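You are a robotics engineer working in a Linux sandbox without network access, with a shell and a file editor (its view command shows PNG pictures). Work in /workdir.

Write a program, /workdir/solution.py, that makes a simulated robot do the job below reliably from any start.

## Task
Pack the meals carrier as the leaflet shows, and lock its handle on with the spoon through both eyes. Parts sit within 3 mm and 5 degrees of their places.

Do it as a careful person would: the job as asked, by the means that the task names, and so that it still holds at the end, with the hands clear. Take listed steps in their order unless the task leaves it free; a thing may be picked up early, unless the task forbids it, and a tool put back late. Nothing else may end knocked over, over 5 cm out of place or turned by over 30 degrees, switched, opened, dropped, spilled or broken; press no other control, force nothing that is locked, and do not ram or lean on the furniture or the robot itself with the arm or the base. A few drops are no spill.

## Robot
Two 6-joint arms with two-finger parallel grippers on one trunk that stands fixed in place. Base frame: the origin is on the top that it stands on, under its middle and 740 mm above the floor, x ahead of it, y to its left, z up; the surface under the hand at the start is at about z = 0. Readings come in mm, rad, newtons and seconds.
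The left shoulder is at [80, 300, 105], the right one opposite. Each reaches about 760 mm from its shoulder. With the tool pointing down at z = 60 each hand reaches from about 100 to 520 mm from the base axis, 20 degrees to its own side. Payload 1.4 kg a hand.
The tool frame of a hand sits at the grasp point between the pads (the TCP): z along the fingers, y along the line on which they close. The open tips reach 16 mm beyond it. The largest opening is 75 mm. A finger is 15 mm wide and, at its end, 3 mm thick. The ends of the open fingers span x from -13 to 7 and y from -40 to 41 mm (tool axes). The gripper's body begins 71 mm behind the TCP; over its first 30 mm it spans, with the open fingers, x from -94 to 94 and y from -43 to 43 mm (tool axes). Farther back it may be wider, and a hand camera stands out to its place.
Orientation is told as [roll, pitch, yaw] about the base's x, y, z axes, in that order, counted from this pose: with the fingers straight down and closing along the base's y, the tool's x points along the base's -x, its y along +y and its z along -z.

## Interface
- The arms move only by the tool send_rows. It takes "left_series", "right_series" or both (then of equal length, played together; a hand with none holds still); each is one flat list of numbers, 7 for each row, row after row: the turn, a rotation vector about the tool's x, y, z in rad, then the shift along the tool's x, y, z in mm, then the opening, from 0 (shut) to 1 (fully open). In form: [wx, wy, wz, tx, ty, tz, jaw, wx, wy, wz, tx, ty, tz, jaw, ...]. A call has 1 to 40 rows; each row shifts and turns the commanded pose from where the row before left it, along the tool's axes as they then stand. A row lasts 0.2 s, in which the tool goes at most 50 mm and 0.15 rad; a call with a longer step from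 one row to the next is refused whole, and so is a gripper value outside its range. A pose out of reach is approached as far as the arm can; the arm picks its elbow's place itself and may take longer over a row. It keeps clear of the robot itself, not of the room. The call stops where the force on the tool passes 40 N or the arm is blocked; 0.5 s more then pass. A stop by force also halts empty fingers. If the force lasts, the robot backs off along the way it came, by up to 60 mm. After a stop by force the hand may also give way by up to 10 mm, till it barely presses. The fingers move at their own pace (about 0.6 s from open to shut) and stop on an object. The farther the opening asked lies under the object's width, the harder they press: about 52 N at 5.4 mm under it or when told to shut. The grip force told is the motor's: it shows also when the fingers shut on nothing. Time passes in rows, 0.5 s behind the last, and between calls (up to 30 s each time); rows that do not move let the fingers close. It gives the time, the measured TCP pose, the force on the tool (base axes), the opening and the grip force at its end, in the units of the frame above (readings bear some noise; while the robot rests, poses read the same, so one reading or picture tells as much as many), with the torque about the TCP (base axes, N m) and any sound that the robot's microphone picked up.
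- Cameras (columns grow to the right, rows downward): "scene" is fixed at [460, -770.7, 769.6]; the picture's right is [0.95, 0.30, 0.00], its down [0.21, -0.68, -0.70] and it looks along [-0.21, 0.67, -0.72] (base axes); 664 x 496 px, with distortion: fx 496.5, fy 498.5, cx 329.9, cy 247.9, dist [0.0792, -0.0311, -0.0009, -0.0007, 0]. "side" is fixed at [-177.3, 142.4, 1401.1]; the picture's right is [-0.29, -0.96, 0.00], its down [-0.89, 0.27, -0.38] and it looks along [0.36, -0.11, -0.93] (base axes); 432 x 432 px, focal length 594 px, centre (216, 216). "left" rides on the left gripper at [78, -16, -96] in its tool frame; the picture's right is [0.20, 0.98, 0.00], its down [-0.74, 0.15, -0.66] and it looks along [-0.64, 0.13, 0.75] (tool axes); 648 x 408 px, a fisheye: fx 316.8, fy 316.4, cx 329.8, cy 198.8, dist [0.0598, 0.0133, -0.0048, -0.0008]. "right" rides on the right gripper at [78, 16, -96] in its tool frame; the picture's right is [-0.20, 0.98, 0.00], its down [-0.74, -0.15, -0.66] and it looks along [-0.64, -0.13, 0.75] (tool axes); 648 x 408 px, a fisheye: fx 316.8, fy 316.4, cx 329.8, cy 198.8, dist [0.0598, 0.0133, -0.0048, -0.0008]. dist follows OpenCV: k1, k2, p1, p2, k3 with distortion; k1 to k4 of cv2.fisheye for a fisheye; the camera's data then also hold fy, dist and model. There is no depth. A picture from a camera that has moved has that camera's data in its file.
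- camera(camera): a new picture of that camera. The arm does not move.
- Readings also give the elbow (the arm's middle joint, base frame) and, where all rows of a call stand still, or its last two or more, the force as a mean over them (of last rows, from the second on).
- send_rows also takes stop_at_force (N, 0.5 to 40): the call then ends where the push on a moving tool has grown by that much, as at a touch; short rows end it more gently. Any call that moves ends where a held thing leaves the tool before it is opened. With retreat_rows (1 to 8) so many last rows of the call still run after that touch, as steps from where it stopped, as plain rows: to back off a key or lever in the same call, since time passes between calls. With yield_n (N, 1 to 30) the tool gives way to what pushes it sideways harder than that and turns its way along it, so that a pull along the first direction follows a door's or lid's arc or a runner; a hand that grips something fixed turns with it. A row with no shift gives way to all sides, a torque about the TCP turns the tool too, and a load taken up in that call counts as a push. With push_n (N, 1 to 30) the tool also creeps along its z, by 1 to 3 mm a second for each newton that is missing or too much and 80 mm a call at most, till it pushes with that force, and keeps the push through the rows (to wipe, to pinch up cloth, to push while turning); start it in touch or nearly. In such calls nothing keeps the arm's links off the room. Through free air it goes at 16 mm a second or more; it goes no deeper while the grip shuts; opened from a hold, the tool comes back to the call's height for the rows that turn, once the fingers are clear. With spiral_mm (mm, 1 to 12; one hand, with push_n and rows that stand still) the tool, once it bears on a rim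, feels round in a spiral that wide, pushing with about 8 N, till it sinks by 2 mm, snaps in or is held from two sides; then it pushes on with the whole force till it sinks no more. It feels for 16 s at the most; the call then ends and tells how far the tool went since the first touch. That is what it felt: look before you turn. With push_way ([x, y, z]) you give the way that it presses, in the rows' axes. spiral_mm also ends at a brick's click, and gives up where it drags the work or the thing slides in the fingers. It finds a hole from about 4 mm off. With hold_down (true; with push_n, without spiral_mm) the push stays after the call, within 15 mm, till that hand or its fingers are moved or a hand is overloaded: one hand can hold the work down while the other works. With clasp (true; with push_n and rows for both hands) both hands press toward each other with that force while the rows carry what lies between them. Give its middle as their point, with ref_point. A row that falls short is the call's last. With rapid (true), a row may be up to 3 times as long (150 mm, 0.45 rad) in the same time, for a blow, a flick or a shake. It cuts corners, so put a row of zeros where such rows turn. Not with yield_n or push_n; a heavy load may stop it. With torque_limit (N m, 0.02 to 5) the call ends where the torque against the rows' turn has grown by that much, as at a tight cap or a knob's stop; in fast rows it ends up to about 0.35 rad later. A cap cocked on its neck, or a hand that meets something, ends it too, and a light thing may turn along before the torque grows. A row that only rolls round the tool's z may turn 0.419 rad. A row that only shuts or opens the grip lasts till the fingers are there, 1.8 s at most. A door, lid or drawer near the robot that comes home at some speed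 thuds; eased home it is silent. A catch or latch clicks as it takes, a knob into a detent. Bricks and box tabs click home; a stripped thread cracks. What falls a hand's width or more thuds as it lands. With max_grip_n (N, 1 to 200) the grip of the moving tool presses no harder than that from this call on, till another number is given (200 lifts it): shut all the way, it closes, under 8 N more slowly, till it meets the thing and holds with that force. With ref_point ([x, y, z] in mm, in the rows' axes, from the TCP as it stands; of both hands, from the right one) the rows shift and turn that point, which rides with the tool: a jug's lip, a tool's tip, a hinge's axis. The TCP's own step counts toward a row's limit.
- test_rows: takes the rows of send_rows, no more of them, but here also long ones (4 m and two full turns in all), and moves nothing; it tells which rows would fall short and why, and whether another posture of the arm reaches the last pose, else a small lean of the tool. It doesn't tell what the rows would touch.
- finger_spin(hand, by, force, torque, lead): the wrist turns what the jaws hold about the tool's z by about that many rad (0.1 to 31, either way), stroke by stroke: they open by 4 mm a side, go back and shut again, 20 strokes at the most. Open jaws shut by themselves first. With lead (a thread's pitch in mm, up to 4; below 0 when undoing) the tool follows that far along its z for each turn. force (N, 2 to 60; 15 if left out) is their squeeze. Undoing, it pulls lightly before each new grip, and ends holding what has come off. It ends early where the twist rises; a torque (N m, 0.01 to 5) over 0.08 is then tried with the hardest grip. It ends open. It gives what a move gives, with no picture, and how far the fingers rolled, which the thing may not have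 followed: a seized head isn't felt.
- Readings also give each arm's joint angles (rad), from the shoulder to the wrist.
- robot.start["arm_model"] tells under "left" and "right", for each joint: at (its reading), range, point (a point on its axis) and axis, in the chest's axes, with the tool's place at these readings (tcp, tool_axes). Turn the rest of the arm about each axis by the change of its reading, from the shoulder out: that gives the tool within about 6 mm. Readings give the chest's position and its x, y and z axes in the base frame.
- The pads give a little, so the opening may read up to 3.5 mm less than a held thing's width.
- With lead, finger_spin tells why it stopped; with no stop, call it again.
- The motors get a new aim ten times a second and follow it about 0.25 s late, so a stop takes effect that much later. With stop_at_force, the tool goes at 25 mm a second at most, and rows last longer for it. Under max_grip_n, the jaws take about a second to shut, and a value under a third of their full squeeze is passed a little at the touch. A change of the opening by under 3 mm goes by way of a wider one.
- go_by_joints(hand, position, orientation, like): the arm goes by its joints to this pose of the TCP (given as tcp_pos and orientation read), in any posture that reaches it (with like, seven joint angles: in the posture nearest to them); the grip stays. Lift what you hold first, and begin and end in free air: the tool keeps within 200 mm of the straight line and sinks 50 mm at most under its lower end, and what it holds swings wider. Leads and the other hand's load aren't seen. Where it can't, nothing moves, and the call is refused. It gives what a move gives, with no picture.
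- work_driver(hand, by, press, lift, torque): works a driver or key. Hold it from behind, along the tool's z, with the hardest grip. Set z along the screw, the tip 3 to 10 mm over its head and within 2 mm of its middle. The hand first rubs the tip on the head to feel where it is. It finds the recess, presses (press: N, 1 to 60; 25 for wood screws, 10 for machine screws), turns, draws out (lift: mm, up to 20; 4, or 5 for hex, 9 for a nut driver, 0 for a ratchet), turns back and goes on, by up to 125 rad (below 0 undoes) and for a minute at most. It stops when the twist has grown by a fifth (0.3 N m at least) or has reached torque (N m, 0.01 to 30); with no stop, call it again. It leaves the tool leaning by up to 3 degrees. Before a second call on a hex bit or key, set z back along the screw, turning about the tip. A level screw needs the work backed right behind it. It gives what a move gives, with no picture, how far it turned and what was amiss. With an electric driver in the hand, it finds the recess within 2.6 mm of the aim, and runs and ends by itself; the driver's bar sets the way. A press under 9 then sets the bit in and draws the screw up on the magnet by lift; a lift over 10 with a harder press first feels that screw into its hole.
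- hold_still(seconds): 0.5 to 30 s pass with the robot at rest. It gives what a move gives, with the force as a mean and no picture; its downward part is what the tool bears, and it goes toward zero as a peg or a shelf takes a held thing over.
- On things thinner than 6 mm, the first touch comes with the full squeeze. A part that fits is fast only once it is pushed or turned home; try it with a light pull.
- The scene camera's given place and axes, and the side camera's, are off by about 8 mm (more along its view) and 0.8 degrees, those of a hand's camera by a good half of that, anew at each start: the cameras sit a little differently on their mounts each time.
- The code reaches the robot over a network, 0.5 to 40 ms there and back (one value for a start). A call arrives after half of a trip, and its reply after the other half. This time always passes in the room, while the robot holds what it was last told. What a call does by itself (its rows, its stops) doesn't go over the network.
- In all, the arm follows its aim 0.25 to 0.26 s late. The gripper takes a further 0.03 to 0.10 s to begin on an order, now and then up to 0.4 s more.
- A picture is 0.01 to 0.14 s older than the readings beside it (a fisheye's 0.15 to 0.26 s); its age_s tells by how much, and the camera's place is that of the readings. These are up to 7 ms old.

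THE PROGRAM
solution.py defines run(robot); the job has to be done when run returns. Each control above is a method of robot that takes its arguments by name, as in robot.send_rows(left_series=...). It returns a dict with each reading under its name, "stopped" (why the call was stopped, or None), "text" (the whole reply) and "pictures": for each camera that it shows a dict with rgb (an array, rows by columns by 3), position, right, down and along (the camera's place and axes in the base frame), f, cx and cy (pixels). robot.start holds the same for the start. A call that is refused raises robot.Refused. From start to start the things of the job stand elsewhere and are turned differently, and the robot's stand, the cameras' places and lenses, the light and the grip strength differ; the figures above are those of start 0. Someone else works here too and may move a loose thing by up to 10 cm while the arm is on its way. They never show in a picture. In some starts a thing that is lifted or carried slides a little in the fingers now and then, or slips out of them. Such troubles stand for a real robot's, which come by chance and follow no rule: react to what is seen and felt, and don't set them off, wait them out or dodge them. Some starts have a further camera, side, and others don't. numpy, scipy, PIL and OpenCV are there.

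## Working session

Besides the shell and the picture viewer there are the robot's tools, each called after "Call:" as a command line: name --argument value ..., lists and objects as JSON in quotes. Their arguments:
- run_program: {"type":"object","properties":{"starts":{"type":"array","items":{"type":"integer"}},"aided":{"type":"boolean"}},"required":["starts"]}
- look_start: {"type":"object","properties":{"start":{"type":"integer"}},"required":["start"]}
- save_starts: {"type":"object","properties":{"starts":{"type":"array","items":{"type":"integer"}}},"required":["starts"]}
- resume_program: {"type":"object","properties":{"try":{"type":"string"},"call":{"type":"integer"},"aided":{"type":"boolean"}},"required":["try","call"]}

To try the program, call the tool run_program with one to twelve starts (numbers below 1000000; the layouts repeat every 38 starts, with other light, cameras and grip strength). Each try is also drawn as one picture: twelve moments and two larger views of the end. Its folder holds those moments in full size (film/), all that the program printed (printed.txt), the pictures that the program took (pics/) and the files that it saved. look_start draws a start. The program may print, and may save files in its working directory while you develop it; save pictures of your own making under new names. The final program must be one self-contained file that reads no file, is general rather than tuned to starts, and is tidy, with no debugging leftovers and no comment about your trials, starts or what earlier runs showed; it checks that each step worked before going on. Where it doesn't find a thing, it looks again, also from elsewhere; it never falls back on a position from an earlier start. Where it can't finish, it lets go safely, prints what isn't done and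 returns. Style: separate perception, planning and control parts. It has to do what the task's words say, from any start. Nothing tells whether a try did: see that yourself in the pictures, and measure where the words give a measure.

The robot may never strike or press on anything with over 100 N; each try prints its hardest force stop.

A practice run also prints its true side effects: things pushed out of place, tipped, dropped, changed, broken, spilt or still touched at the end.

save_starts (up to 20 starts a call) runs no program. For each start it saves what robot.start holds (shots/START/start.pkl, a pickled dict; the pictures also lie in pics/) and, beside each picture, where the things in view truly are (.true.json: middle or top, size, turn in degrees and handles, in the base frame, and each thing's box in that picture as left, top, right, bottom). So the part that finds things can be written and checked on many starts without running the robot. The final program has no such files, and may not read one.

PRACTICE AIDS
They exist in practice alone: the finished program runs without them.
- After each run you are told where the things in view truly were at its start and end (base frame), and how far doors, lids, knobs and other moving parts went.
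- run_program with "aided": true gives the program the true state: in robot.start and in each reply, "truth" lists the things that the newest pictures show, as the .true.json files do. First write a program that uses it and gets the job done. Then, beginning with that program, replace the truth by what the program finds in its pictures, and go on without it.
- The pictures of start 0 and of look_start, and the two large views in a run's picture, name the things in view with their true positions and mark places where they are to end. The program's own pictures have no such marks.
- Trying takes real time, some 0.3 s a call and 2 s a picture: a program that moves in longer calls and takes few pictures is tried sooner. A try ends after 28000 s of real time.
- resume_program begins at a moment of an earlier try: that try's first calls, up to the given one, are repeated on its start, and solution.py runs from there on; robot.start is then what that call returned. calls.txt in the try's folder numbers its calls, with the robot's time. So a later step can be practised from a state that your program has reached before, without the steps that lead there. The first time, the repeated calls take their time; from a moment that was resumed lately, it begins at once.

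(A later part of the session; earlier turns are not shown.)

```bash
cd /workdir && f(){ echo "== $1"; W=${5:-110} dev/tr 23 $1 $2 $3 ${4:-0} | grep -v "== ck"; }; f 148 255 300; f 148 440 452 1; f 136 279 450 | head -60;  f 133 780 960 | head -50
```

```text
== 148
 262 gate [-0.3 0.9 0. ] 4
 264 left grip 3.4
 271 cost 0.7
 271 !! Setback: no free path for the left arm
 276 ERRAND curry tin seat
 276 cost 1.7
 276 !! Setback: no free path for the left arm
 280 ERRAND curry tin seat
 280 cost 2.3
 280 !! Setback: no free path for the left arm
== 148
 444 #75 r cup n104 sup 0.79 z1.0 d 1.1/0.1 W[331.4 40.7 0.1 | 0.0 -0.0 y0.0] 
 444 #75 r handle n100 sup 0.92 z0.9 d 0.3/0.1 W[420.1 218.6 0.0 | -0.0 0.0 y105.5] 
 448 #76 r cup n104 sup 0.00 z0.0 d 0.0/0.0 W[331.4 40.7 -0.0 | 0.0 -0.0 y-0.0] 
 448 !! Setback: the cup does not show where it should be
== 136
 281 ERRAND rice tin seat
 281 cost 0.7
 303 gate [1.1 1.1 0.5] 6
 312 gate [ 0.6 -1. -0.5] 3
 314 held [0.6 -0.9 5.1 | -0.1 0.0 y-150.2]
 330 SEATED rice tin 0.40 [0.5 -1.1 4.8 | 0.1 -0.0 y-150.0] true [-1.3 0.6 29. ] 0 [369.0, 70.0, 110.0] -109.0
 330 ERRAND dal tin seat
 346 gate [1.6 6. 0.5] 22
 350 gate [2.4 6.5 0.9] 24
 353 gate [1.8 5.9 1.2] 27
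 356 gate [1.6 7.6 1.8] 28
 359 gate [1.5 6.7 1.8] 27
 362 gate [1.6 6.9 1. ] 26
 365 gate [0.6 6.9 1.8] 31
 368 gate [1.5 6.5 2.3] 30
 371 gate [1.2 7.7 1.5] 33
 371 !! Setback: the right hand does not come into line
 377 ERRAND dal tin seat
 387 gate [1.4 6.5 0.5] 24
 390 gate [ 1.9 4.9 -0.3] 22
 393 gate [0.8 6.6 0.6] 22
 396 gate [1.2 6.6 0.5] 24
 399 gate [1.2 6.3 1.5] 24
 402 gate [1.3 6. 1.2] 25
 405 gate [1. 6.1 0.8] 25
 408 gate [1.6 6.1 1.2] 29
 411 gate [1.3 6. 0.8] 29
 411 !! Setback: the right hand does not come into line
 417 ERRAND dal tin seat
 436 gate [ 0.4 0.1 -0.6] 1
 438 left grip 3.2
 445 cost 0.3
== 133
 784 gate [-1. -0.2 -2. ] 11
 799 gate [-0.2 4.3 -2.5] 23
 815 gate [-0.2 -2.3 -0.1] 13
 817 BLOCKED
 833 gate [ 2.6 -2.4 -2.9] 25
 849 gate [-0.8 0.6 -2.6] 13
 864 gate [-3. -3. -2.9] 21
 880 gate [ 3.8 3.8 -3. ] 23
 895 gate [-3.3 -0.2 -3.2] 20
 895 !! Setback: the right hand does not come into line
 906 ERRAND spoon seat
 906 cost 0.2
 947 gate [-1.6 2.2 -3.2] 39
```

```bash
cd /workdir; ls; wc -l src/*; ls dev; ls runs | tail -20
```

```text
build.py
dev
pics
runs
shots
solution.py
src
start0
   192 src/10_geometry.py
   247 src/20_models.py
   195 src/30_pictures.py
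   201 src/40_belief.py
   100 src/42_sight.py
   204 src/44_finder.py
   274 src/50_planner.py
   211 src/52_grasps.py
   138 src/54_layout.py
   154 src/60_control.py
   368 src/70_job.py
  2284 total
a.png
aided.py
aided_maps.pkl
all.txt
b.png
c.png
cam0.py
cams20.pkl
cams5.pkl
d.png
devtools.py
dims.pkl
dims5.pkl
ed.py
exp.py
expl.py
findtest.py
kin.py
leaf.png
leafims.pkl
lib.py
lib0.py
mont.py
o1
o2
off1.py
off2.py
off2b.py
off3.py
off4.py
off_004_start5.pkl
off_006_start20.pkl
replay.py
scenes0.png
scenes12.png
scenes24.png
scenes36.png
seatstat.py
shapes0.py
sites.py
spoonstat.py
src_v1
src_v2
src_v3
src_v4
src_v5
survey_opt.py
t.py
t2.py
tr
truth.py
020_start83
020_start84
020_start86
020_start87
020_start88
020_start98
020_start99
021_start107
023_start116
023_start124
023_start126
023_start127
023_start128
023_start132
023_start133
023_start136
023_start137
023_start138
023_start139
023_start148
```

```bash
cd /workdir; cat src/70_job*
```

```text
# =============================================================================
# Control: looking, picking and delivering with both arms
# =============================================================================


class Crew:
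    """The two arms with their cameras. Every step is checked, and raises a Setback if it has not worked."""

    def __init__(self, robot):
        self.robot = robot
        self.belief = Belief(read_arms(robot.start))
        self.arms = {hand: Arm(robot, self.belief, hand) for hand in HANDS}
        self.lens = Picture(robot.start["pictures"]["left"])  # to foresee what a picture will show
        self.hold = None  # how the last part lay in the fingers when they closed

    def travel(self, hand, q):
        arm = self.arms[hand]
        if np.abs(q - arm.posture).max() > 0.01:
            arm.follow(Space(self.belief, hand).path(q))
        if q is HOME:
            arm.anchor()

    def go_home(self, hand):
        self.travel(hand, HOME)
        if self.arms[hand].opening < FULL_GAP:
            self.arms[hand].set_opening(FULL_GAP)

    # ---- looking ----

    def snap(self, hand):
        reply = self.robot.camera(camera=hand)
        return View(hand, Picture(reply["pictures"][hand]), self.belief.readings)

    def check(self, hands, names, others=()):
        """Look with these hands. The named things have to show where they are believed to be, the others not to be gone."""
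        belief, views = self.belief, [self.snap(hand) for hand in hands]
        for name in names:
            admit_disturbance(belief, name, 0.12)
        for name in sorted(dict.fromkeys([*names, *others]), key=lambda name: belief.parent[name] in HANDS):
            parent = belief.parent[name]
            seen = observe(belief, views, name, loose=name in names or parent != "frame")
            if seen is False and parent != "frame" or name in names and not seen:
                if parent is None:
                    belief.forget(name)
                raise Setback(f"the {name} does not show where it should be")

    def watch(self, hand, stations, names, others):
        """As check, with both hands, while this one goes from station to station. The last picture decides."""
        for count, q in enumerate(stations, 1):
            with contextlib.suppress(NoPath):
                self.travel(hand, q)
                if count < len(stations):
                    views = [self.snap(hand)]
                    for name in [*others, *names[::-1]]:
                        observe(self.belief, views, name, loose=False)
        self.check((OTHER[hand], hand), names, others)

    def neighbours(self, T):
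        belief = self.belief
        return [name for name in belief.things if belief.parent[name] is None and gap_between(belief.pose(name), T)[0] < 280]

    def scan(self, corners, rounds):
        """Look over a region for what is missing, from ever new places, so many a round; gives the views."""
        belief, places, covered, views = self.belief, grid(corners, 22, 25), 0, []
        hands = [hand for hand in HANDS if not belief.held_by(hand)]
        for hand in hands:
            self.arms[hand].follow(Space(belief, hand).way_up(), rest=0)
        for hand in hands:
            self.go_home(hand)
            views.append(self.snap(hand))
            observe_fingers(belief, views[-1])
            covered += coverage(belief, hand, self.lens, places)
        for count in rounds:
            for hand in hands * count:
                with contextlib.suppress(NoPath):
                    self.travel(hand, lookout(Space(belief, hand), self.lens, places, covered))
                views.append(self.snap(hand))
                covered += coverage(belief, hand, self.lens, places)
            find_missing(belief, views, corners, (SURE, LIKELY))
            if not belief.missing:
                break
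        return views

    def search(self):
        """Find what is missing: from where the hands are, then around its last place, then all over the table."""
        belief = self.belief
        if belief.room == UNSEEN_ROOM:
            gauge(belief, self.scan(TABLE_CORNERS, (6, 3)))
        else:
            last = np.array([belief.local[name][:2, 3] for name in belief.missing])
            corners = np.array([last.min(0) - 220, last.max(0) + 220])
            find_missing(belief, [self.snap(hand) for hand in HANDS], corners, (SURE - 0.08,))
            for region, rounds in ((corners, (1, 2)), (TABLE_CORNERS, (5,))):
                if belief.missing:
                    self.scan(region, rounds)
        DEV.found(self)  # DEV
        if belief.missing:
            raise Setback("not found: " + ", ".join(belief.missing))
        if belief.room == UNSEEN_ROOM:
            belief.open_room()

    # ---- handling ----

    def _bring(self, hand, base, T, point=(0, 0, 0), manner=BRISK):
        """Advance till the part in the fingers, or else the tool, has this pose in a thing's axes."""
        grip = self.belief.relation(self.belief.held_by(hand) or hand, hand)[0]
        self.arms[hand].advance(self.belief.pose(base) @ T @ grip, apply(inverse(grip), point), manner)

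    def _pass(self, hand, base, gate, look, arrival_error=None):
        """Creep up to a gate and go through it if the pictures show that it is met. Back off and try anew till it works."""
        belief, aim, blocks = self.belief, gate, 0
        for attempt in range(9):
            lenience = 1 + 0.07 * attempt
            self._bring(hand, base, aim.start, gate.point, BACK if attempt else BRISK)
            self._bring(hand, base, aim.pose, gate.point, CREEP)
            look()
            if gate_error(aim, belief.relation(base, belief.held_by(hand) or hand)[0]) > lenience**2:
                continue
            try:
                if gate.beyond is not None:
                    self._bring(hand, base, aim.beyond, gate.point, PUSH)
                if arrival_error is None or arrival_error() < lenience:
                    return
            except Blocked:
                DEV.note("  BLOCKED")  # DEV
                blocks += 1
                aim = regate(gate, blocks)
        raise Setback(f"the {hand} hand does not come into line")

    def pick(self, name, place):
        """Take a part so that it can be brought to a place, or to its seat."""
        belief = self.belief
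        hand, grasp, way, _ = plan_whole_transfer(belief, name, place).pick
        arm, planned = self.arms[hand], belief.pose(name)
        stops = [inverse(planned) @ T @ grasp.grip for T in way]
        belief.tried.append((hand, belief.joints_for(hand, planned @ stops[-1])))
        self.go_home(OTHER[hand])
        arm.opening = belief.gap[hand] = opening_for(belief, name, grasp)
        self.travel(hand, belief.joints_for(hand, planned @ stops[0]))
        self.check([hand], [], [name] + self.neighbours(planned))
        if np.greater(gap_between(planned, belief.pose(name)), (10, 0.12)).any():
            raise Setback(f"the {name} has moved")
        for T in stops[:-1]:
            self._bring(hand, name, T)
            arm.mark()
        approach = gate_before(stops[-1], unit((stops[-1] - stops[-2])[:3, 3]), 0, 2.0, None)
        if belief.parent[name] == "frame":
            self._pass(hand, name, approach, lambda: self.check([hand], [], ["frame", name]))
        else:
            self._bring(hand, name, blend(*stops, 0.46))
            self.check([hand], [], [name])
            self._pass(hand, name, approach, lambda: self.check([hand], [name]))
        arm.set_opening(grasp.width + 6)
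        gap = arm.set_opening(0)
        DEV.note("%s grip %.1f" % (hand, gap))  # DEV
        if gap < EMPTY_GAP or abs(gap - grasp.width) > 5:
            arm.set_opening(max(gap, grasp.width) + leeway(name))
            admit_disturbance(belief, name)
            if belief.parent[name] is None:
                belief.forget(name)
            raise Setback(f"the fingers did not close on the {name}")
        belief.attach(name, hand)
        self.hold = belief.local[name]
        belief.loosen(name, (2, 2, 2, *((0.012, 0.025, 0.04) if name == "spoon" else [0.055] * 3)), inverse(self.hold))
        arm.bear(True)
        arm.withdraw()
        self.check([hand], [], [name])

    def deliver(self, name, place):
        """Bring the part in the fingers to a place on the table, or to its seat, and let go of it there."""
        belief, hand = self.belief, self.belief.parent[name]
        arm, base, grip = self.arms[hand], "frame" if place is None else None, inverse(belief.local[name])
        way, _ = plan_delivery(belief, name, place)
        DEV.note("cost %.1f" % _)  # DEV
        if way is None or not (base or is_free(belief, name, place)):
            raise Setback(f"there is no way for the {name} as it is held")
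        names, others = ([name, base], LANDMARKS[name]) if base else ([name], self.neighbours(place))
        stops = [inverse(belief.pose(base)) @ T for T in way]
        postures = [belief.joints_for(hand, T @ grip) for a, b in zip(way[:1] + way, way) for T in straight(a, b, 35)]

        def look():
            self.watch(OTHER[hand], stations, names, others)

        def arrival_error():
            look()
            DEV.note("held " + ps(belief.relation(base, name)[0]))  # DEV
            return seat_error(belief, name) / 0.58 if base else gap_between(belief.pose(name), stops[-1])[0] / 5

        belief.tried.append((hand, postures[-1]))
        self.go_home(OTHER[hand])
        self.travel(hand, postures[0])
        groups = passages(name, stops, base)
        for gates in groups:
            T = belief.pose(base) @ (gates[0].pose if name == "spoon" else stops[-1])
            space = Space(belief.imagine(**{hand: belief.joints_for(hand, T @ grip)}), OTHER[hand])
            space.keep_off(postures)
            stations = [plan_station(belief, space, self.lens, names, apply(T, gates[-1].point), vantage)
                        for vantage in ((ABOVE, BESIDE) if base and name == "spoon" else (ASLANT,))]
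            if not arm.trail:
                look()
                self._bring(hand, base, stops[0])
            for gate in gates:
                arm.mark()
                self._pass(hand, base, gate, look, arrival_error if gate is groups[-1][-1] else None)
        self.let_go(name, base)
        arm.advance(straight(arm.wanted, belief.links(hand, arm.trail[-1])[-1], 20)[0], manner=CREEP)
        arm.withdraw(1)
        look()
        arm.withdraw()

    def set_down(self, name):
        """Put the part in the fingers on a free spot, by feel. If it has no way there as it lies now, it goes as it was gripped."""
        belief, hand = self.belief, self.belief.parent[name]
        arm, way = self.arms[hand], plan_parking(belief, name)
        if way is None:
            belief.local[name] = self.hold
            way = plan_parking(belief, name)
        if way is None:
            raise Setback(f"there is no place to put the {name} down")
        self.go_home(OTHER[hand])
        self.travel(hand, belief.joints_for(hand, way[0] @ inverse(belief.local[name])))
        self.check([hand], [], self.neighbours(way[-1]))
        arm.mark()
        with contextlib.suppress(Blocked):
            self._bring(hand, None, shift(z=-PRESS) @ way[-1], manner=CREEP)
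        self.let_go(name, None)
        arm.withdraw()

    def let_go(self, name, base):
        belief, hand = self.belief, self.belief.parent[name]
        self.arms[hand].bear(False)
        belief.attach(name, base)
        belief.loosen(name, (2, 2, 3, 0.04, 0.04, 0.03))
        if base is None or name == "spoon":
            belief.stand(name, SEAT_HEIGHT[name] - SPOON_PLAY if base else 0)
        self.arms[hand].set_opening(belief.gap[hand] + leeway(name))

    def recover(self):
        """After a setback: find out what the fingers still hold, and get the hands out of tight places."""
        belief = self.belief
        for hand, arm in self.arms.items():
            name = belief.held_by(hand)
            if name and arm.set_opening(0) < EMPTY_GAP:
                self._note_fall(name)
                arm.set_opening(18)
            arm.withdraw()

    def _note_fall(self, name):
        """A part that has left the fingers above its seat is expected there, any other has to be sought."""
        belief = self.belief
        belief.forget(name)
        if name in SEAT_HEIGHT and "frame" in belief.things:
            T = inverse(belief.pose("frame")) @ belief.local[name]
            if np.linalg.norm(T[:2, 3]) < (45 if name == "spoon" else 20):
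                belief.put(name, upright(T, SEAT_HEIGHT[name]), np.zeros(6), "frame")
                admit_disturbance(belief, name)

    def inspect(self, name):
        """Look at a part in the frame with each hand in turn."""
        belief = self.belief
        admit_disturbance(belief, name, 0.5)
        verdicts = []
        for hand in HANDS:
            self.go_home(OTHER[hand])
            point = apply(belief.pose(name), 20 * UP)
            self.travel(hand, plan_station(belief, Space(belief, hand), self.lens, [name, "frame"], point))
            views = [self.snap(hand)]
            observe(belief, views, "frame")
            verdicts.append(observe(belief, views, name))
        if not any(verdicts):
            belief.forget(name)
            raise Setback(f"the {name} is not in the frame")


# =============================================================================
# The job
# =============================================================================

PATIENCE = 10  # setbacks without a part being packed


class Job:
    """Packs part after part, and starts from what it then sees after each setback."""

    def __init__(self, robot):
        self.crew = Crew(robot)
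        self.belief = self.crew.belief
        self.to_pack = list(PACKING_ORDER)
        self.moves = []  # each a part with its place on the table, or with None for its seat
        self.setbacks = self.deliveries = self.layouts = 0

    @property
    def load(self):
        return self.belief.held_by("left") or self.belief.held_by("right")

    def work(self):
        while self.to_pack and self.setbacks < PATIENCE:
            try:
                self._step()
            except Setback as setback:
                print("Setback:", setback)
                self.setbacks += 1
                self.moves = self.moves[:1] if self.load else []

    def _step(self):
        belief, crew, due = self.belief, self.crew, self.to_pack[0]
        DEV.checkpoint(self)  # DEV
        crew.recover()
        layout_upset = "frame" in belief.missing and "frame" not in belief.parent.values()
        if belief.missing:
            self.moves = self.moves[:1] if self.load else []
            crew.search()
        if belief.parent[due] == "frame":
            crew.inspect(due)
            if self._accept(due):
                return
        if self.load and (self.deliveries >= 3 or layout_upset):
            crew.set_down(self.load)
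            self.moves = []
        self._plan()
        name, place = self.moves[0]
        DEV.errand(name, place)  # DEV
        if not self.load:
            self.deliveries = 0
            crew.pick(name, place)
        self.deliveries += 1
        crew.deliver(name, place)
        del self.moves[0], belief.tried[:]
        self.layouts += name == "frame" and not self.moves
        if place is None and not self._accept(name):
            raise Setback(f"the {name} does not sit right")

    def _plan(self):
        belief, due = self.belief, self.to_pack[0]
        if not self.moves and "frame" not in belief.parent.values():
            self.moves = plan_layout(belief, reluctance=1 + 2 * self.layouts)
        if not self.moves:
            self.moves = [(due, plan_stopover(belief, due)[0])]

    def _accept(self, name):
        """Count a part as packed if it sits well within the tolerance, or after setbacks just within it."""
        DEV.seated(self, name)  # DEV
        seated = seat_error(self.belief, name) < min(1.0, 0.82 + 0.05 * self.setbacks)
        if seated:
            self.to_pack.remove(name)
            self.setbacks = 0
        return seated

    def finish(self):
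        """Put down what is still held, take the hands away and tell what is left undone."""
        crew = self.crew
        for _ in range(3):
            with contextlib.suppress(Setback):
                crew.recover()
                if self.load:
                    crew.set_down(self.load)
                for hand in HANDS:
                    crew.go_home(hand)
                break
        print("Not packed: " + ", ".join(self.to_pack) if self.to_pack else "The carrier is packed and locked.")


def run(robot):
    job = Job(robot)
    try:
        job.work()
    finally:
        job.finish()
```

```bash
cd /workdir; cat src/10_geometry.py src/20_models.py
```

```text
import contextlib
import copy
import functools
import itertools
from collections import namedtuple

import cv2
import numpy as np
from scipy.spatial import ConvexHull
from scipy.spatial.distance import cdist
from scipy.spatial.transform import Rotation

# =============================================================================
# Geometry and kinematics (mm, rad; poses are 4 x 4, twists are shift then turn)
# =============================================================================

HANDS = ("left", "right")
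SIDE = {"left": 1, "right": -1}
OTHER = {"left": "right", "right": "left"}
UP = np.array([0.0, 0.0, 1.0])
FINGERS_DOWN = np.diag([-1.0, 1.0, -1.0])
JOINT_LOW = np.array([-2.583, -1.536, 0.035, -1.536, 0.035, -2.059])
JOINT_HIGH = np.array([3.019, 2.059, 3.054, 1.536, 3.107, 2.059])
FULL_GAP = 75.0


def rot(vector):
    return cv2.Rodrigues(np.asarray(vector, float))[0]


def rotvec(R):
    return cv2.Rodrigues(np.ascontiguousarray(R, float))[0].ravel()


def rot_x(a):
    c, s = np.cos(a), np.sin(a)
    return np.array([[1, 0, 0], [0, c, -s], [0, s, c]])


def rot_y(a):
    c, s = np.cos(a), np.sin(a)
    return np.array([[c, 0, s], [0, 1, 0], [-s, 0, c]])


def rot_z(a):
    c, s = np.cos(a), np.sin(a)
    return np.array([[c, -s, 0], [s, c, 0], [0, 0, 1]])


def pose(R=None, p=(0, 0, 0)):
    T = np.eye(4)
    if R is not None:
        T[:3, :3] = R
    T[:3, 3] = p
    return T


def shift(x=0.0, y=0.0, z=0.0):
    return pose(p=(x, y, z))


def inverse(T):
    return pose(T[:3, :3].T, -T[:3, :3].T @ T[:3, 3])


def apply(T, points):
    return np.asarray(points, float) @ T[:3, :3].T + T[:3, 3]


def unit(v):
    return v / np.maximum(np.linalg.norm(v, axis=-1, keepdims=True), 1e-12)


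def wrap(angle, period=2 * np.pi):
    return (angle + period / 2) % period - period / 2


def yaw_of(T):
    return np.arctan2(T[1, 0], T[0, 0])


def tilt_of(T):
    return np.arccos(np.clip(T[2, 2], -1, 1))


def upright(T, height):
    return pose(rot_z(yaw_of(T)), (*T[:2, 3], height))


def skew(v):
    return np.array([[0, -v[2], v[1]], [v[2], 0, -v[0]], [-v[1], v[0], 0]])


def screw_matrix(turn):
    angle, K = max(np.linalg.norm(turn), 1e-4), skew(turn)
    return np.eye(3) + (1 - np.cos(angle)) / angle**2 * K + (angle - np.sin(angle)) / angle**3 * K @ K


def exp_twist(twist):
    return pose(rot(twist[3:]), screw_matrix(twist[3:]) @ twist[:3])


def log_pose(T):
    turn = rotvec(T[:3, :3])
    return np.r_[np.linalg.solve(screw_matrix(turn), T[:3, 3]), turn]


def adjoint(T):
    A = np.zeros((6, 6))
    A[:3, :3] = A[3:, 3:] = T[:3, :3]
    A[:3, 3:] = skew(T[:3, 3]) @ T[:3, :3]
    return A


def gap_between(A, B):
    """Distance and angle between two poses."""
    cosine = (np.sum(A[:3, :3] * B[:3, :3]) - 1) / 2
    return np.linalg.norm(A[:3, 3] - B[:3, 3]), np.arccos(np.clip(cosine, -1, 1))


def blend(A, B, t):
    R = A[:3, :3] @ rot(t * rotvec(A[:3, :3].T @ B[:3, :3]))
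    return pose(R, A[:3, 3] + t * (B[:3, 3] - A[:3, 3]))


def straight(A, B, step, turn=0.1):
    """Poses along the straight way from A (left out) to B."""
    distance, angle = gap_between(A, B)
    count = max(1, int(np.ceil(max(distance / step, angle / turn))))
    return [blend(A, B, k / count) for k in range(1, count + 1)]


def arm_base(hand):
    return np.array([60.0, 300.0 * SIDE[hand], 105.0])


def link_poses(hand, q):
    """Poses of the six links and of the tool."""
    s = SIDE[hand]
    steps = (
        pose(rot_z(-s * q[0]), arm_base(hand)),
        pose(rot_y(q[1]), (20, 0, 0)),
        pose(rot_y(q[2]), (0, 0, 264)),
        pose(rot_y(q[3]), (-60, 0, 245)),
        pose(rot_x(-s * (q[4] - np.pi / 2)), (0, 0, 74)),
        pose(rot_z(-s * q[5])),
        shift(44, 0, 166.3),
    )
    return list(itertools.accumulate(steps, np.matmul))


def tool_pose(hand, q):
    return link_poses(hand, q)[-1]


def joint_twists(hand, q):
    """Base-frame twist of the tool for a unit turn of each joint (6 x 6)."""
    s, links = SIDE[hand], link_poses(hand, q)
    columns = zip(links, (2, 1, 1, 1, 0, 2), (-s, 1, 1, 1, -s, -s))
    axes = np.array([T[:3, k] * sign for T, k, sign in columns])
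    origins = np.array([T[:3, 3] for T in links[:6]])
    return np.hstack([np.cross(origins, axes), axes]).T


def solve_joints(hand, T):
    """Elbow-up joint angles of a tool pose, limits unchecked; None beyond the arm's length."""
    s = SIDE[hand]
    wrist = apply(T, (-44, 0, -166.3)) - arm_base(hand)
    swing = np.arctan2(wrist[1], wrist[0])
    R = rot_z(-swing) @ T[:3, :3]
    lean = -np.arcsin(np.clip(R[1, 2], -1, 1))
    pitch = np.arctan2(R[0, 2], R[2, 2]) % (2 * np.pi)
    roll = yaw_of(rot_x(-lean) @ rot_y(-pitch) @ R)
    out = np.hypot(wrist[0], wrist[1]) - 20 - 74 * np.sin(pitch)
    up = wrist[2] - 74 * np.cos(pitch)
    upper, fore = 264.0, np.hypot(60, 245)
    cosine = (out**2 + up**2 - upper**2 - fore**2) / (2 * upper * fore)
    if abs(cosine) > 0.99:
        return None
    bend = np.arccos(cosine)
    shoulder = np.arctan2(out, up) - np.arctan2(fore * np.sin(bend), upper + fore * cosine)
    elbow = bend + np.arctan2(60, 245)
    return np.array([-s * swing, shoulder, elbow, pitch - shoulder - elbow, np.pi / 2 - s * lean, -s * roll])


def joint_margin(q):
    """How far a posture is from a joint's limit, from the stretched elbow and from having the wrist over the shoulder."""
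    if q is None:
        return -1.0
    upper, fore, hand = np.cumsum(q[1:4])
    wrist_out = 20 + 264 * np.sin(upper) + 245 * np.sin(fore) - 60 * np.cos(fore) + 74 * np.sin(hand)
    return min((q - JOINT_LOW).min(), (JOINT_HIGH - q).min(), (q[2] - 0.45) / 2, (wrist_out - 40) / 300)
# =============================================================================
# Models: the shapes of the parts and of the robot
# =============================================================================

SKIN = 0.2  # solids hide this much less than they fill, so that their own edges stay in view


class Hull:
    """A convex solid."""

    def __init__(self, corners):
        planes = np.unique(ConvexHull(corners).equations.round(6), axis=0)
        self.normals, self.offsets = planes[:, :3].T, planes[:, 3]

    def distance(self, points):
        return (points @ self.normals + self.offsets).max(-1)

    def hides(self, points, eye):
        rate = (eye - points) @ self.normals + 1e-9
        t = -(points @ self.normals + self.offsets + SKIN) / rate
        return np.where(rate < 0, t, 0).max(1, initial=0) < np.where(rate > 0, t, 1).min(1, initial=1)


class Box(Hull):
    def __init__(self, xs, ys, zs):
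        corners = np.array(list(itertools.product(xs, ys, zs)), float)
        super().__init__(corners)
        self.middle, self.half = corners.mean(0), np.ptp(corners, axis=0) / 2

    def distance(self, points):
        excess = np.abs(points - self.middle) - self.half
        return np.linalg.norm(np.maximum(excess, 0), axis=-1) + np.minimum(excess.max(-1), 0)


class Tube:
    """An upright tube, or a full cylinder if it has no bore."""

    def __init__(self, radius, bottom, top, bore=-np.inf):
        self.radius, self.bottom, self.top, self.bore = radius, bottom, top, bore

    def distance(self, points):
        r, z = np.hypot(points[..., 0], points[..., 1]), points[..., 2]
        a, b = np.maximum(r - self.radius, self.bore - r), np.maximum(z - self.top, self.bottom - z)
        return np.hypot(np.maximum(a, 0), np.maximum(b, 0)) + np.minimum(np.maximum(a, b), 0)

    def hides(self, points, eye):
        ray = eye - points + 1e-9
        ends = (np.array([self.bottom + SKIN, self.top - SKIN]) - points[:, 2:]) / ray[:, 2:]
        first, last = np.clip(np.sort(ends, axis=1), 0, 1).T
        nearest = np.clip(-(points * ray)[:, :2].sum(1) / (ray * ray)[:, :2].sum(1), first, last)
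        r = [np.linalg.norm((points + t[:, None] * ray)[:, :2], axis=1) for t in (nearest, first, last)]
        return (first < last) & (r[0] < self.radius - SKIN) & (np.maximum(r[1], r[2]) > self.bore + SKIN)


class Shape:
    """A rigid thing: edge points with tangents, the solids that fill it, and its footprint's radius."""

    def __init__(self, edges, solids, radius, symmetry=0.0):
        edges = np.vstack(edges)
        self.points, self.tangents = edges[:, :3], edges[:, 3:]
        self.solids, self.radius = solids, radius
        self.symmetry = symmetry  # the least turn that leaves it looking the same; 0 if round

    def distance(self, points):
        return np.min([solid.distance(points) for solid in self.solids], axis=0)

    def hides(self, points, eye):
        return np.any([solid.hides(points, eye) for solid in self.solids], axis=0)


def ellipse(x, a, b, z, angles):
    c, s = np.cos(angles), np.sin(angles)
    return np.c_[x + a * c, b * s, z + 0 * c, unit(np.c_[-a * s, b * c, 0 * c])]


def circle(radius, z, count):
    return ellipse(0, radius, radius, z, np.arange(count) * 2 * np.pi / count)


def polyline(corners, counts):
    """So many edge points on each side; one count more than sides closes the line."""
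    corners, sides = np.array(corners, float), []
    for a, b, count in zip(corners, np.roll(corners, -1, 0), counts):
        inset = min(0.3, 1.5 / np.linalg.norm(b - a))
        t = np.linspace(inset, 1 - inset, count)[:, None]
        sides.append(np.c_[a + t * (b - a), np.tile(unit(b - a), (count, 1))])
    return np.vstack(sides)


def flat_polyline(corners, z, counts):
    return polyline([(x, y, z) for x, y in corners], counts)


def twice(edges):
    """The edges and their copy after half a turn."""
    return np.vstack([edges, edges * (-1, -1, 1, -1, -1, 1)])


TIN_RADIUS, TIN_BORE, TIN_HEIGHT, TIN_FOOT = 52.0, 49.65, 47.0, 5.5
TIN_FLOOR, FOOD_LEVEL, PICKLE_LEVEL = 5.0, 25.0, 20.0
STRAP_INSIDE, STRAP_OUTSIDE, STRAP_TOP = 57.1, 60.1, 221.0
EYE_BOTTOM, EYE_TOP = 202.0, 208.0
SPOON_TIP, SPOON_BOWL, SPOON_BOTTOM, SPOON_TOP = -104.0, 83.0, 24.0, 26.4
SPOON_LYING = pose(rot_y(-0.021), (0, 0, -21.8))  # on the bare table; its own axes are those of its rest


def tin_shape(level):
    edges = [circle(TIN_RADIUS, TIN_HEIGHT, 72), circle(TIN_BORE, TIN_HEIGHT, 72), circle(TIN_RADIUS, TIN_FOOT, 36)]
    return Shape(edges, [Tube(TIN_RADIUS, TIN_FOOT, TIN_HEIGHT, TIN_BORE), Tube(TIN_BORE, 0, level)], TIN_RADIUS)


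def frame_shape():
    edges, solids = [circle(56, 9.5, 72), circle(50.6, 9.5, 48)], [Tube(56, 0, 9.5, 50.6), Tube(56, 0, 4)]
    strap = [(-10, 10), (-10, 213), (-5, STRAP_TOP), (5, STRAP_TOP), (10, 213), (10, 10)]
    eye = [(-6.2, EYE_BOTTOM), (6.2, EYE_BOTTOM), (6.2, EYE_TOP), (-6.2, EYE_TOP)]
    for x in (STRAP_INSIDE, STRAP_OUTSIDE):
        edges.append(twice(polyline([(x, y, z) for y, z in strap], (24, 3, 3, 3, 24))))
        edges.append(twice(polyline([(x, y, z) for y, z in eye], (4, 2, 4, 2))))
    for xs in ((STRAP_INSIDE, STRAP_OUTSIDE), (-STRAP_INSIDE, -STRAP_OUTSIDE)):
        solids += [Box(xs, (-10, 10), (0, EYE_BOTTOM)), Box(xs, (-6.2, 6.2), (EYE_TOP, STRAP_TOP)),
                   Box(xs, (-10, -6.2), (0, 213)), Box(xs, (6.2, 10), (0, 213))]
    return Shape(edges, solids, 61, np.pi)


def handle_shape():
    plate = [(10, -38), (10, -16), (70, -16), (70, 16), (10, 16), (10, 38), (-10, 38)]
    slot = [(55.45, -11.4), (61.6, -11.4), (61.6, 11.4), (55.45, 11.4)]
    edges = [twice(flat_polyline(plate, 3, (5, 14, 8, 14, 5, 4))), twice(flat_polyline(slot, 3, (2, 5, 2, 5)))]
    solids = [Box((-70, 70), (-16, 16), (0, 3)), Box((-10, 10), (-38, 38), (0, 3)),
              Box((-8, 8), (-23, 23), (44, 60)), Box((-3, 3), (-35, 35), (48, 56)),
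              Box((-3, 3), (30, 37), (0, 52)), Box((-3, 3), (-37, -30), (0, 52))]
    return Shape(edges, solids, 72, np.pi)


def spoon_shape():
    shank = [(60, 4.5), (-94, 4.5), (SPOON_TIP, 1.8), (SPOON_TIP, -1.8), (-94, -4.5), (60, -4.5)]
    zs = (SPOON_BOTTOM, SPOON_TOP)
    edges = [flat_polyline(shank, z, (24, 3, 2, 3, 24)) for z in zs]
    edges += [polyline([(SPOON_TIP, y, z) for z in zs], [2]) for y in (-1.8, 1.8)]
    edges.append(ellipse(SPOON_BOWL, 21, 14.5, 26.6, np.linspace(-2.75, 2.75, 52)))
    return Shape(edges, [Hull([(x, y, z) for x, y in shank for z in zs]), Box((64, 102), (-13, 13), zs)], 104, 2 * np.pi)


def rest_shape():
    top = flat_polyline([(47, -20), (57, -20), (57, 20), (47, 20)], SPOON_BOTTOM, (3, 8, 3, 8))
    base = flat_polyline([(60, -20), (60, 20), (-60, 20)], 5, (8, 24))
    solids = [Box((-60, 60), (-20, 20), (0, 5)), Box((47, 57), (-20, 20), (0, SPOON_BOTTOM)),
              Box((-57, -47), (-20, 20), (0, SPOON_BOTTOM))]
    return Shape([twice(top), twice(base)], solids, 64, np.pi)


def leaflet_shape():
    face = [(-210.4, -96, 5), (210.4, -96, 5), (210.4, 54, 266), (-210.4, 54, 266)]
    stand = [(x, y, 0) for x in (-210.4, 210.4) for y in (-96, 96)]
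    return Shape([polyline(face, (50, 40, 50, 40))], [Hull(face + stand)], 232, 2 * np.pi)


SHAPES = {
    "frame": frame_shape(),
    "rice tin": tin_shape(FOOD_LEVEL),
    "dal tin": tin_shape(FOOD_LEVEL),
    "curry tin": tin_shape(FOOD_LEVEL),
    "empty tin": tin_shape(TIN_FLOOR),
    "cup": Shape([circle(23.8, 27, 52), circle(22.9, 27, 52)],
                 [Tube(23.8, 0, 27, 22.9), Tube(23.8, 0, PICKLE_LEVEL)], 24),
    "lid": Shape([circle(53.4, 7.5, 80), circle(18, 24, 28)], [Tube(53.4, 4, 7.5), Tube(18, 0, 24)], 54),
    "handle": handle_shape(),
    "spoon": spoon_shape(),
    "rest": rest_shape(),
    "leaflet": leaflet_shape(),
}
TINS = ("rice tin", "dal tin", "curry tin", "empty tin")
PACKING_ORDER = TINS + ("cup", "lid", "handle", "spoon")
PARTS = ("frame",) + PACKING_ORDER
MAST = Shape([circle(48, 45, 8)], [Tube(54, 0, 140), Tube(34, 0, 1500)], 54)

# A finger in tool axes, y counted from its pad.
FINGER_OUTLINE = [(8.24, 19.1, -46.15), (8.36, 9.76, -24.15), (8.04, 6.06, -14.15), (8.16, 4.29, -4.15),
                  (8.21, 1.41, 11.35), (7.6, -1.17, 11.35), (-2.66, -1.25, 11.35), (-16.61, -1.15, -4.15),
                  (-34.87, 0.16, -24.15), (-47.55, 1.0, -38.15)]
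# Its cross-sections: z, back and front x, thickness.
FINGER_SECTIONS = np.array([(-66, -90, 10, 25), (-50, -88, 10, 24), (-44, -62, 9, 20), (-36, -47, 9, 16),
                            (-22, -35, 9, 11), (-10, -24, 8, 7), (0, -15, 8, 5), (7, -12, 8, 4), (14, -9, 8, 4)])
FINGER = Hull([(x, y, z) for z, back, front, thick in FINGER_SECTIONS
               for x in (back - 1, front + 1.5) for y in (-2.5, thick + 1)])
RAIL = Box((-96, 8), (-48, 48), (-88, -66))


def finger_edges():
    edges = polyline(FINGER_OUTLINE, (8, 4, 4, 5, 3, 4, 6, 6, 4)) + (0, FULL_GAP / 2, 0, 0, 0, 0)
    edges = np.vstack([edges, edges * (1, -1, 1, 1, -1, 1)])
    return edges[:, :3], edges[:, 3:]


def gripper_hides(points, eye, gap):
    """Which points, in tool axes, the fingers and their rail hide from an eye."""
    hidden = RAIL.hides(points, eye)
    for mirror in ((1, 1, 1), (1, -1, 1)):
        hidden |= FINGER.hides(points * mirror - (0, gap / 2, 0), eye * mirror - (0, gap / 2, 0))
    return hidden


def camera_mount(hand):
    s = SIDE[hand]
    axes = [[0.2029 * s, 0.9792, 0], [-0.7386, 0.1531 * s, -0.6565], [-0.6428, 0.1332 * s, 0.7544]]
    return pose(rot(rotvec(np.transpose(axes))), (78.2, -16.2 * s, -96.7))


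# Balls are rows of x, y, z and radius.
FINGER_BALLS = np.array([(x, thick / 2, z, thick / 2) for z, back, front, thick in FINGER_SECTIONS
                         for x in np.linspace(back + thick / 2, front - thick / 2, 4)])
LINK_BALLS = (
    np.array([(0, 0, -60, 50), (20, 0, 0, 50)]),
    np.array([(0, 0, z, 36) for z in (55, 100, 145, 190)] + [(0, 0, 230, 44), (0, 0, 264, 48)]),
    np.array([(-50, 0, 40, 46)] + [(-60, 0, z, 36) for z in (80, 120, 160, 200)] + [(-60, 0, 245, 44)]),
    np.array([(-50, 0, 25, 34), (-45, 0, 74, 36), (-80, 0, 74, 36)]),
    np.array([(0, 0, 0, 38), (0, 0, 35, 33), (0, 0, 60, 32)]),
)
RAIL_BALLS = np.array([(x, y, -78, 9) for x in np.linspace(-87, -7, 7) for y in np.linspace(-36, 36, 6)])
CAMERA_BALLS = np.array([(86, -18, -106, 22)] + [(x, -0.18 * (x + 15), -111, 8) for x in range(-10, 70, 12)])


def moved_balls(T, balls):
    return np.concatenate([apply(T, balls[:, :3]), balls[:, 3:]], axis=1)


def finger_balls(tool, gap):
    balls = FINGER_BALLS + (0, gap / 2, 0, 0)
    return moved_balls(tool, np.vstack([balls, balls * (1, -1, 1, 1)]))


def palm_balls(hand, tool):
    return moved_balls(tool, np.vstack([RAIL_BALLS, CAMERA_BALLS * (1, SIDE[hand], 1, 1)]))


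def link_balls(links):
    return np.vstack([moved_balls(T, balls) for T, balls in zip(links, LINK_BALLS)])


def balls_hide(balls, points, eye):
    ray, centres = points - eye, balls[:, :3] - eye
    length = np.linalg.norm(ray, axis=1, keepdims=True)
    ahead = ray @ centres.T / length
    t = np.clip(ahead, 0, length)
    return ((centres**2).sum(1) - 2 * t * ahead + t**2 < balls[:, 3] ** 2).any(1)
```

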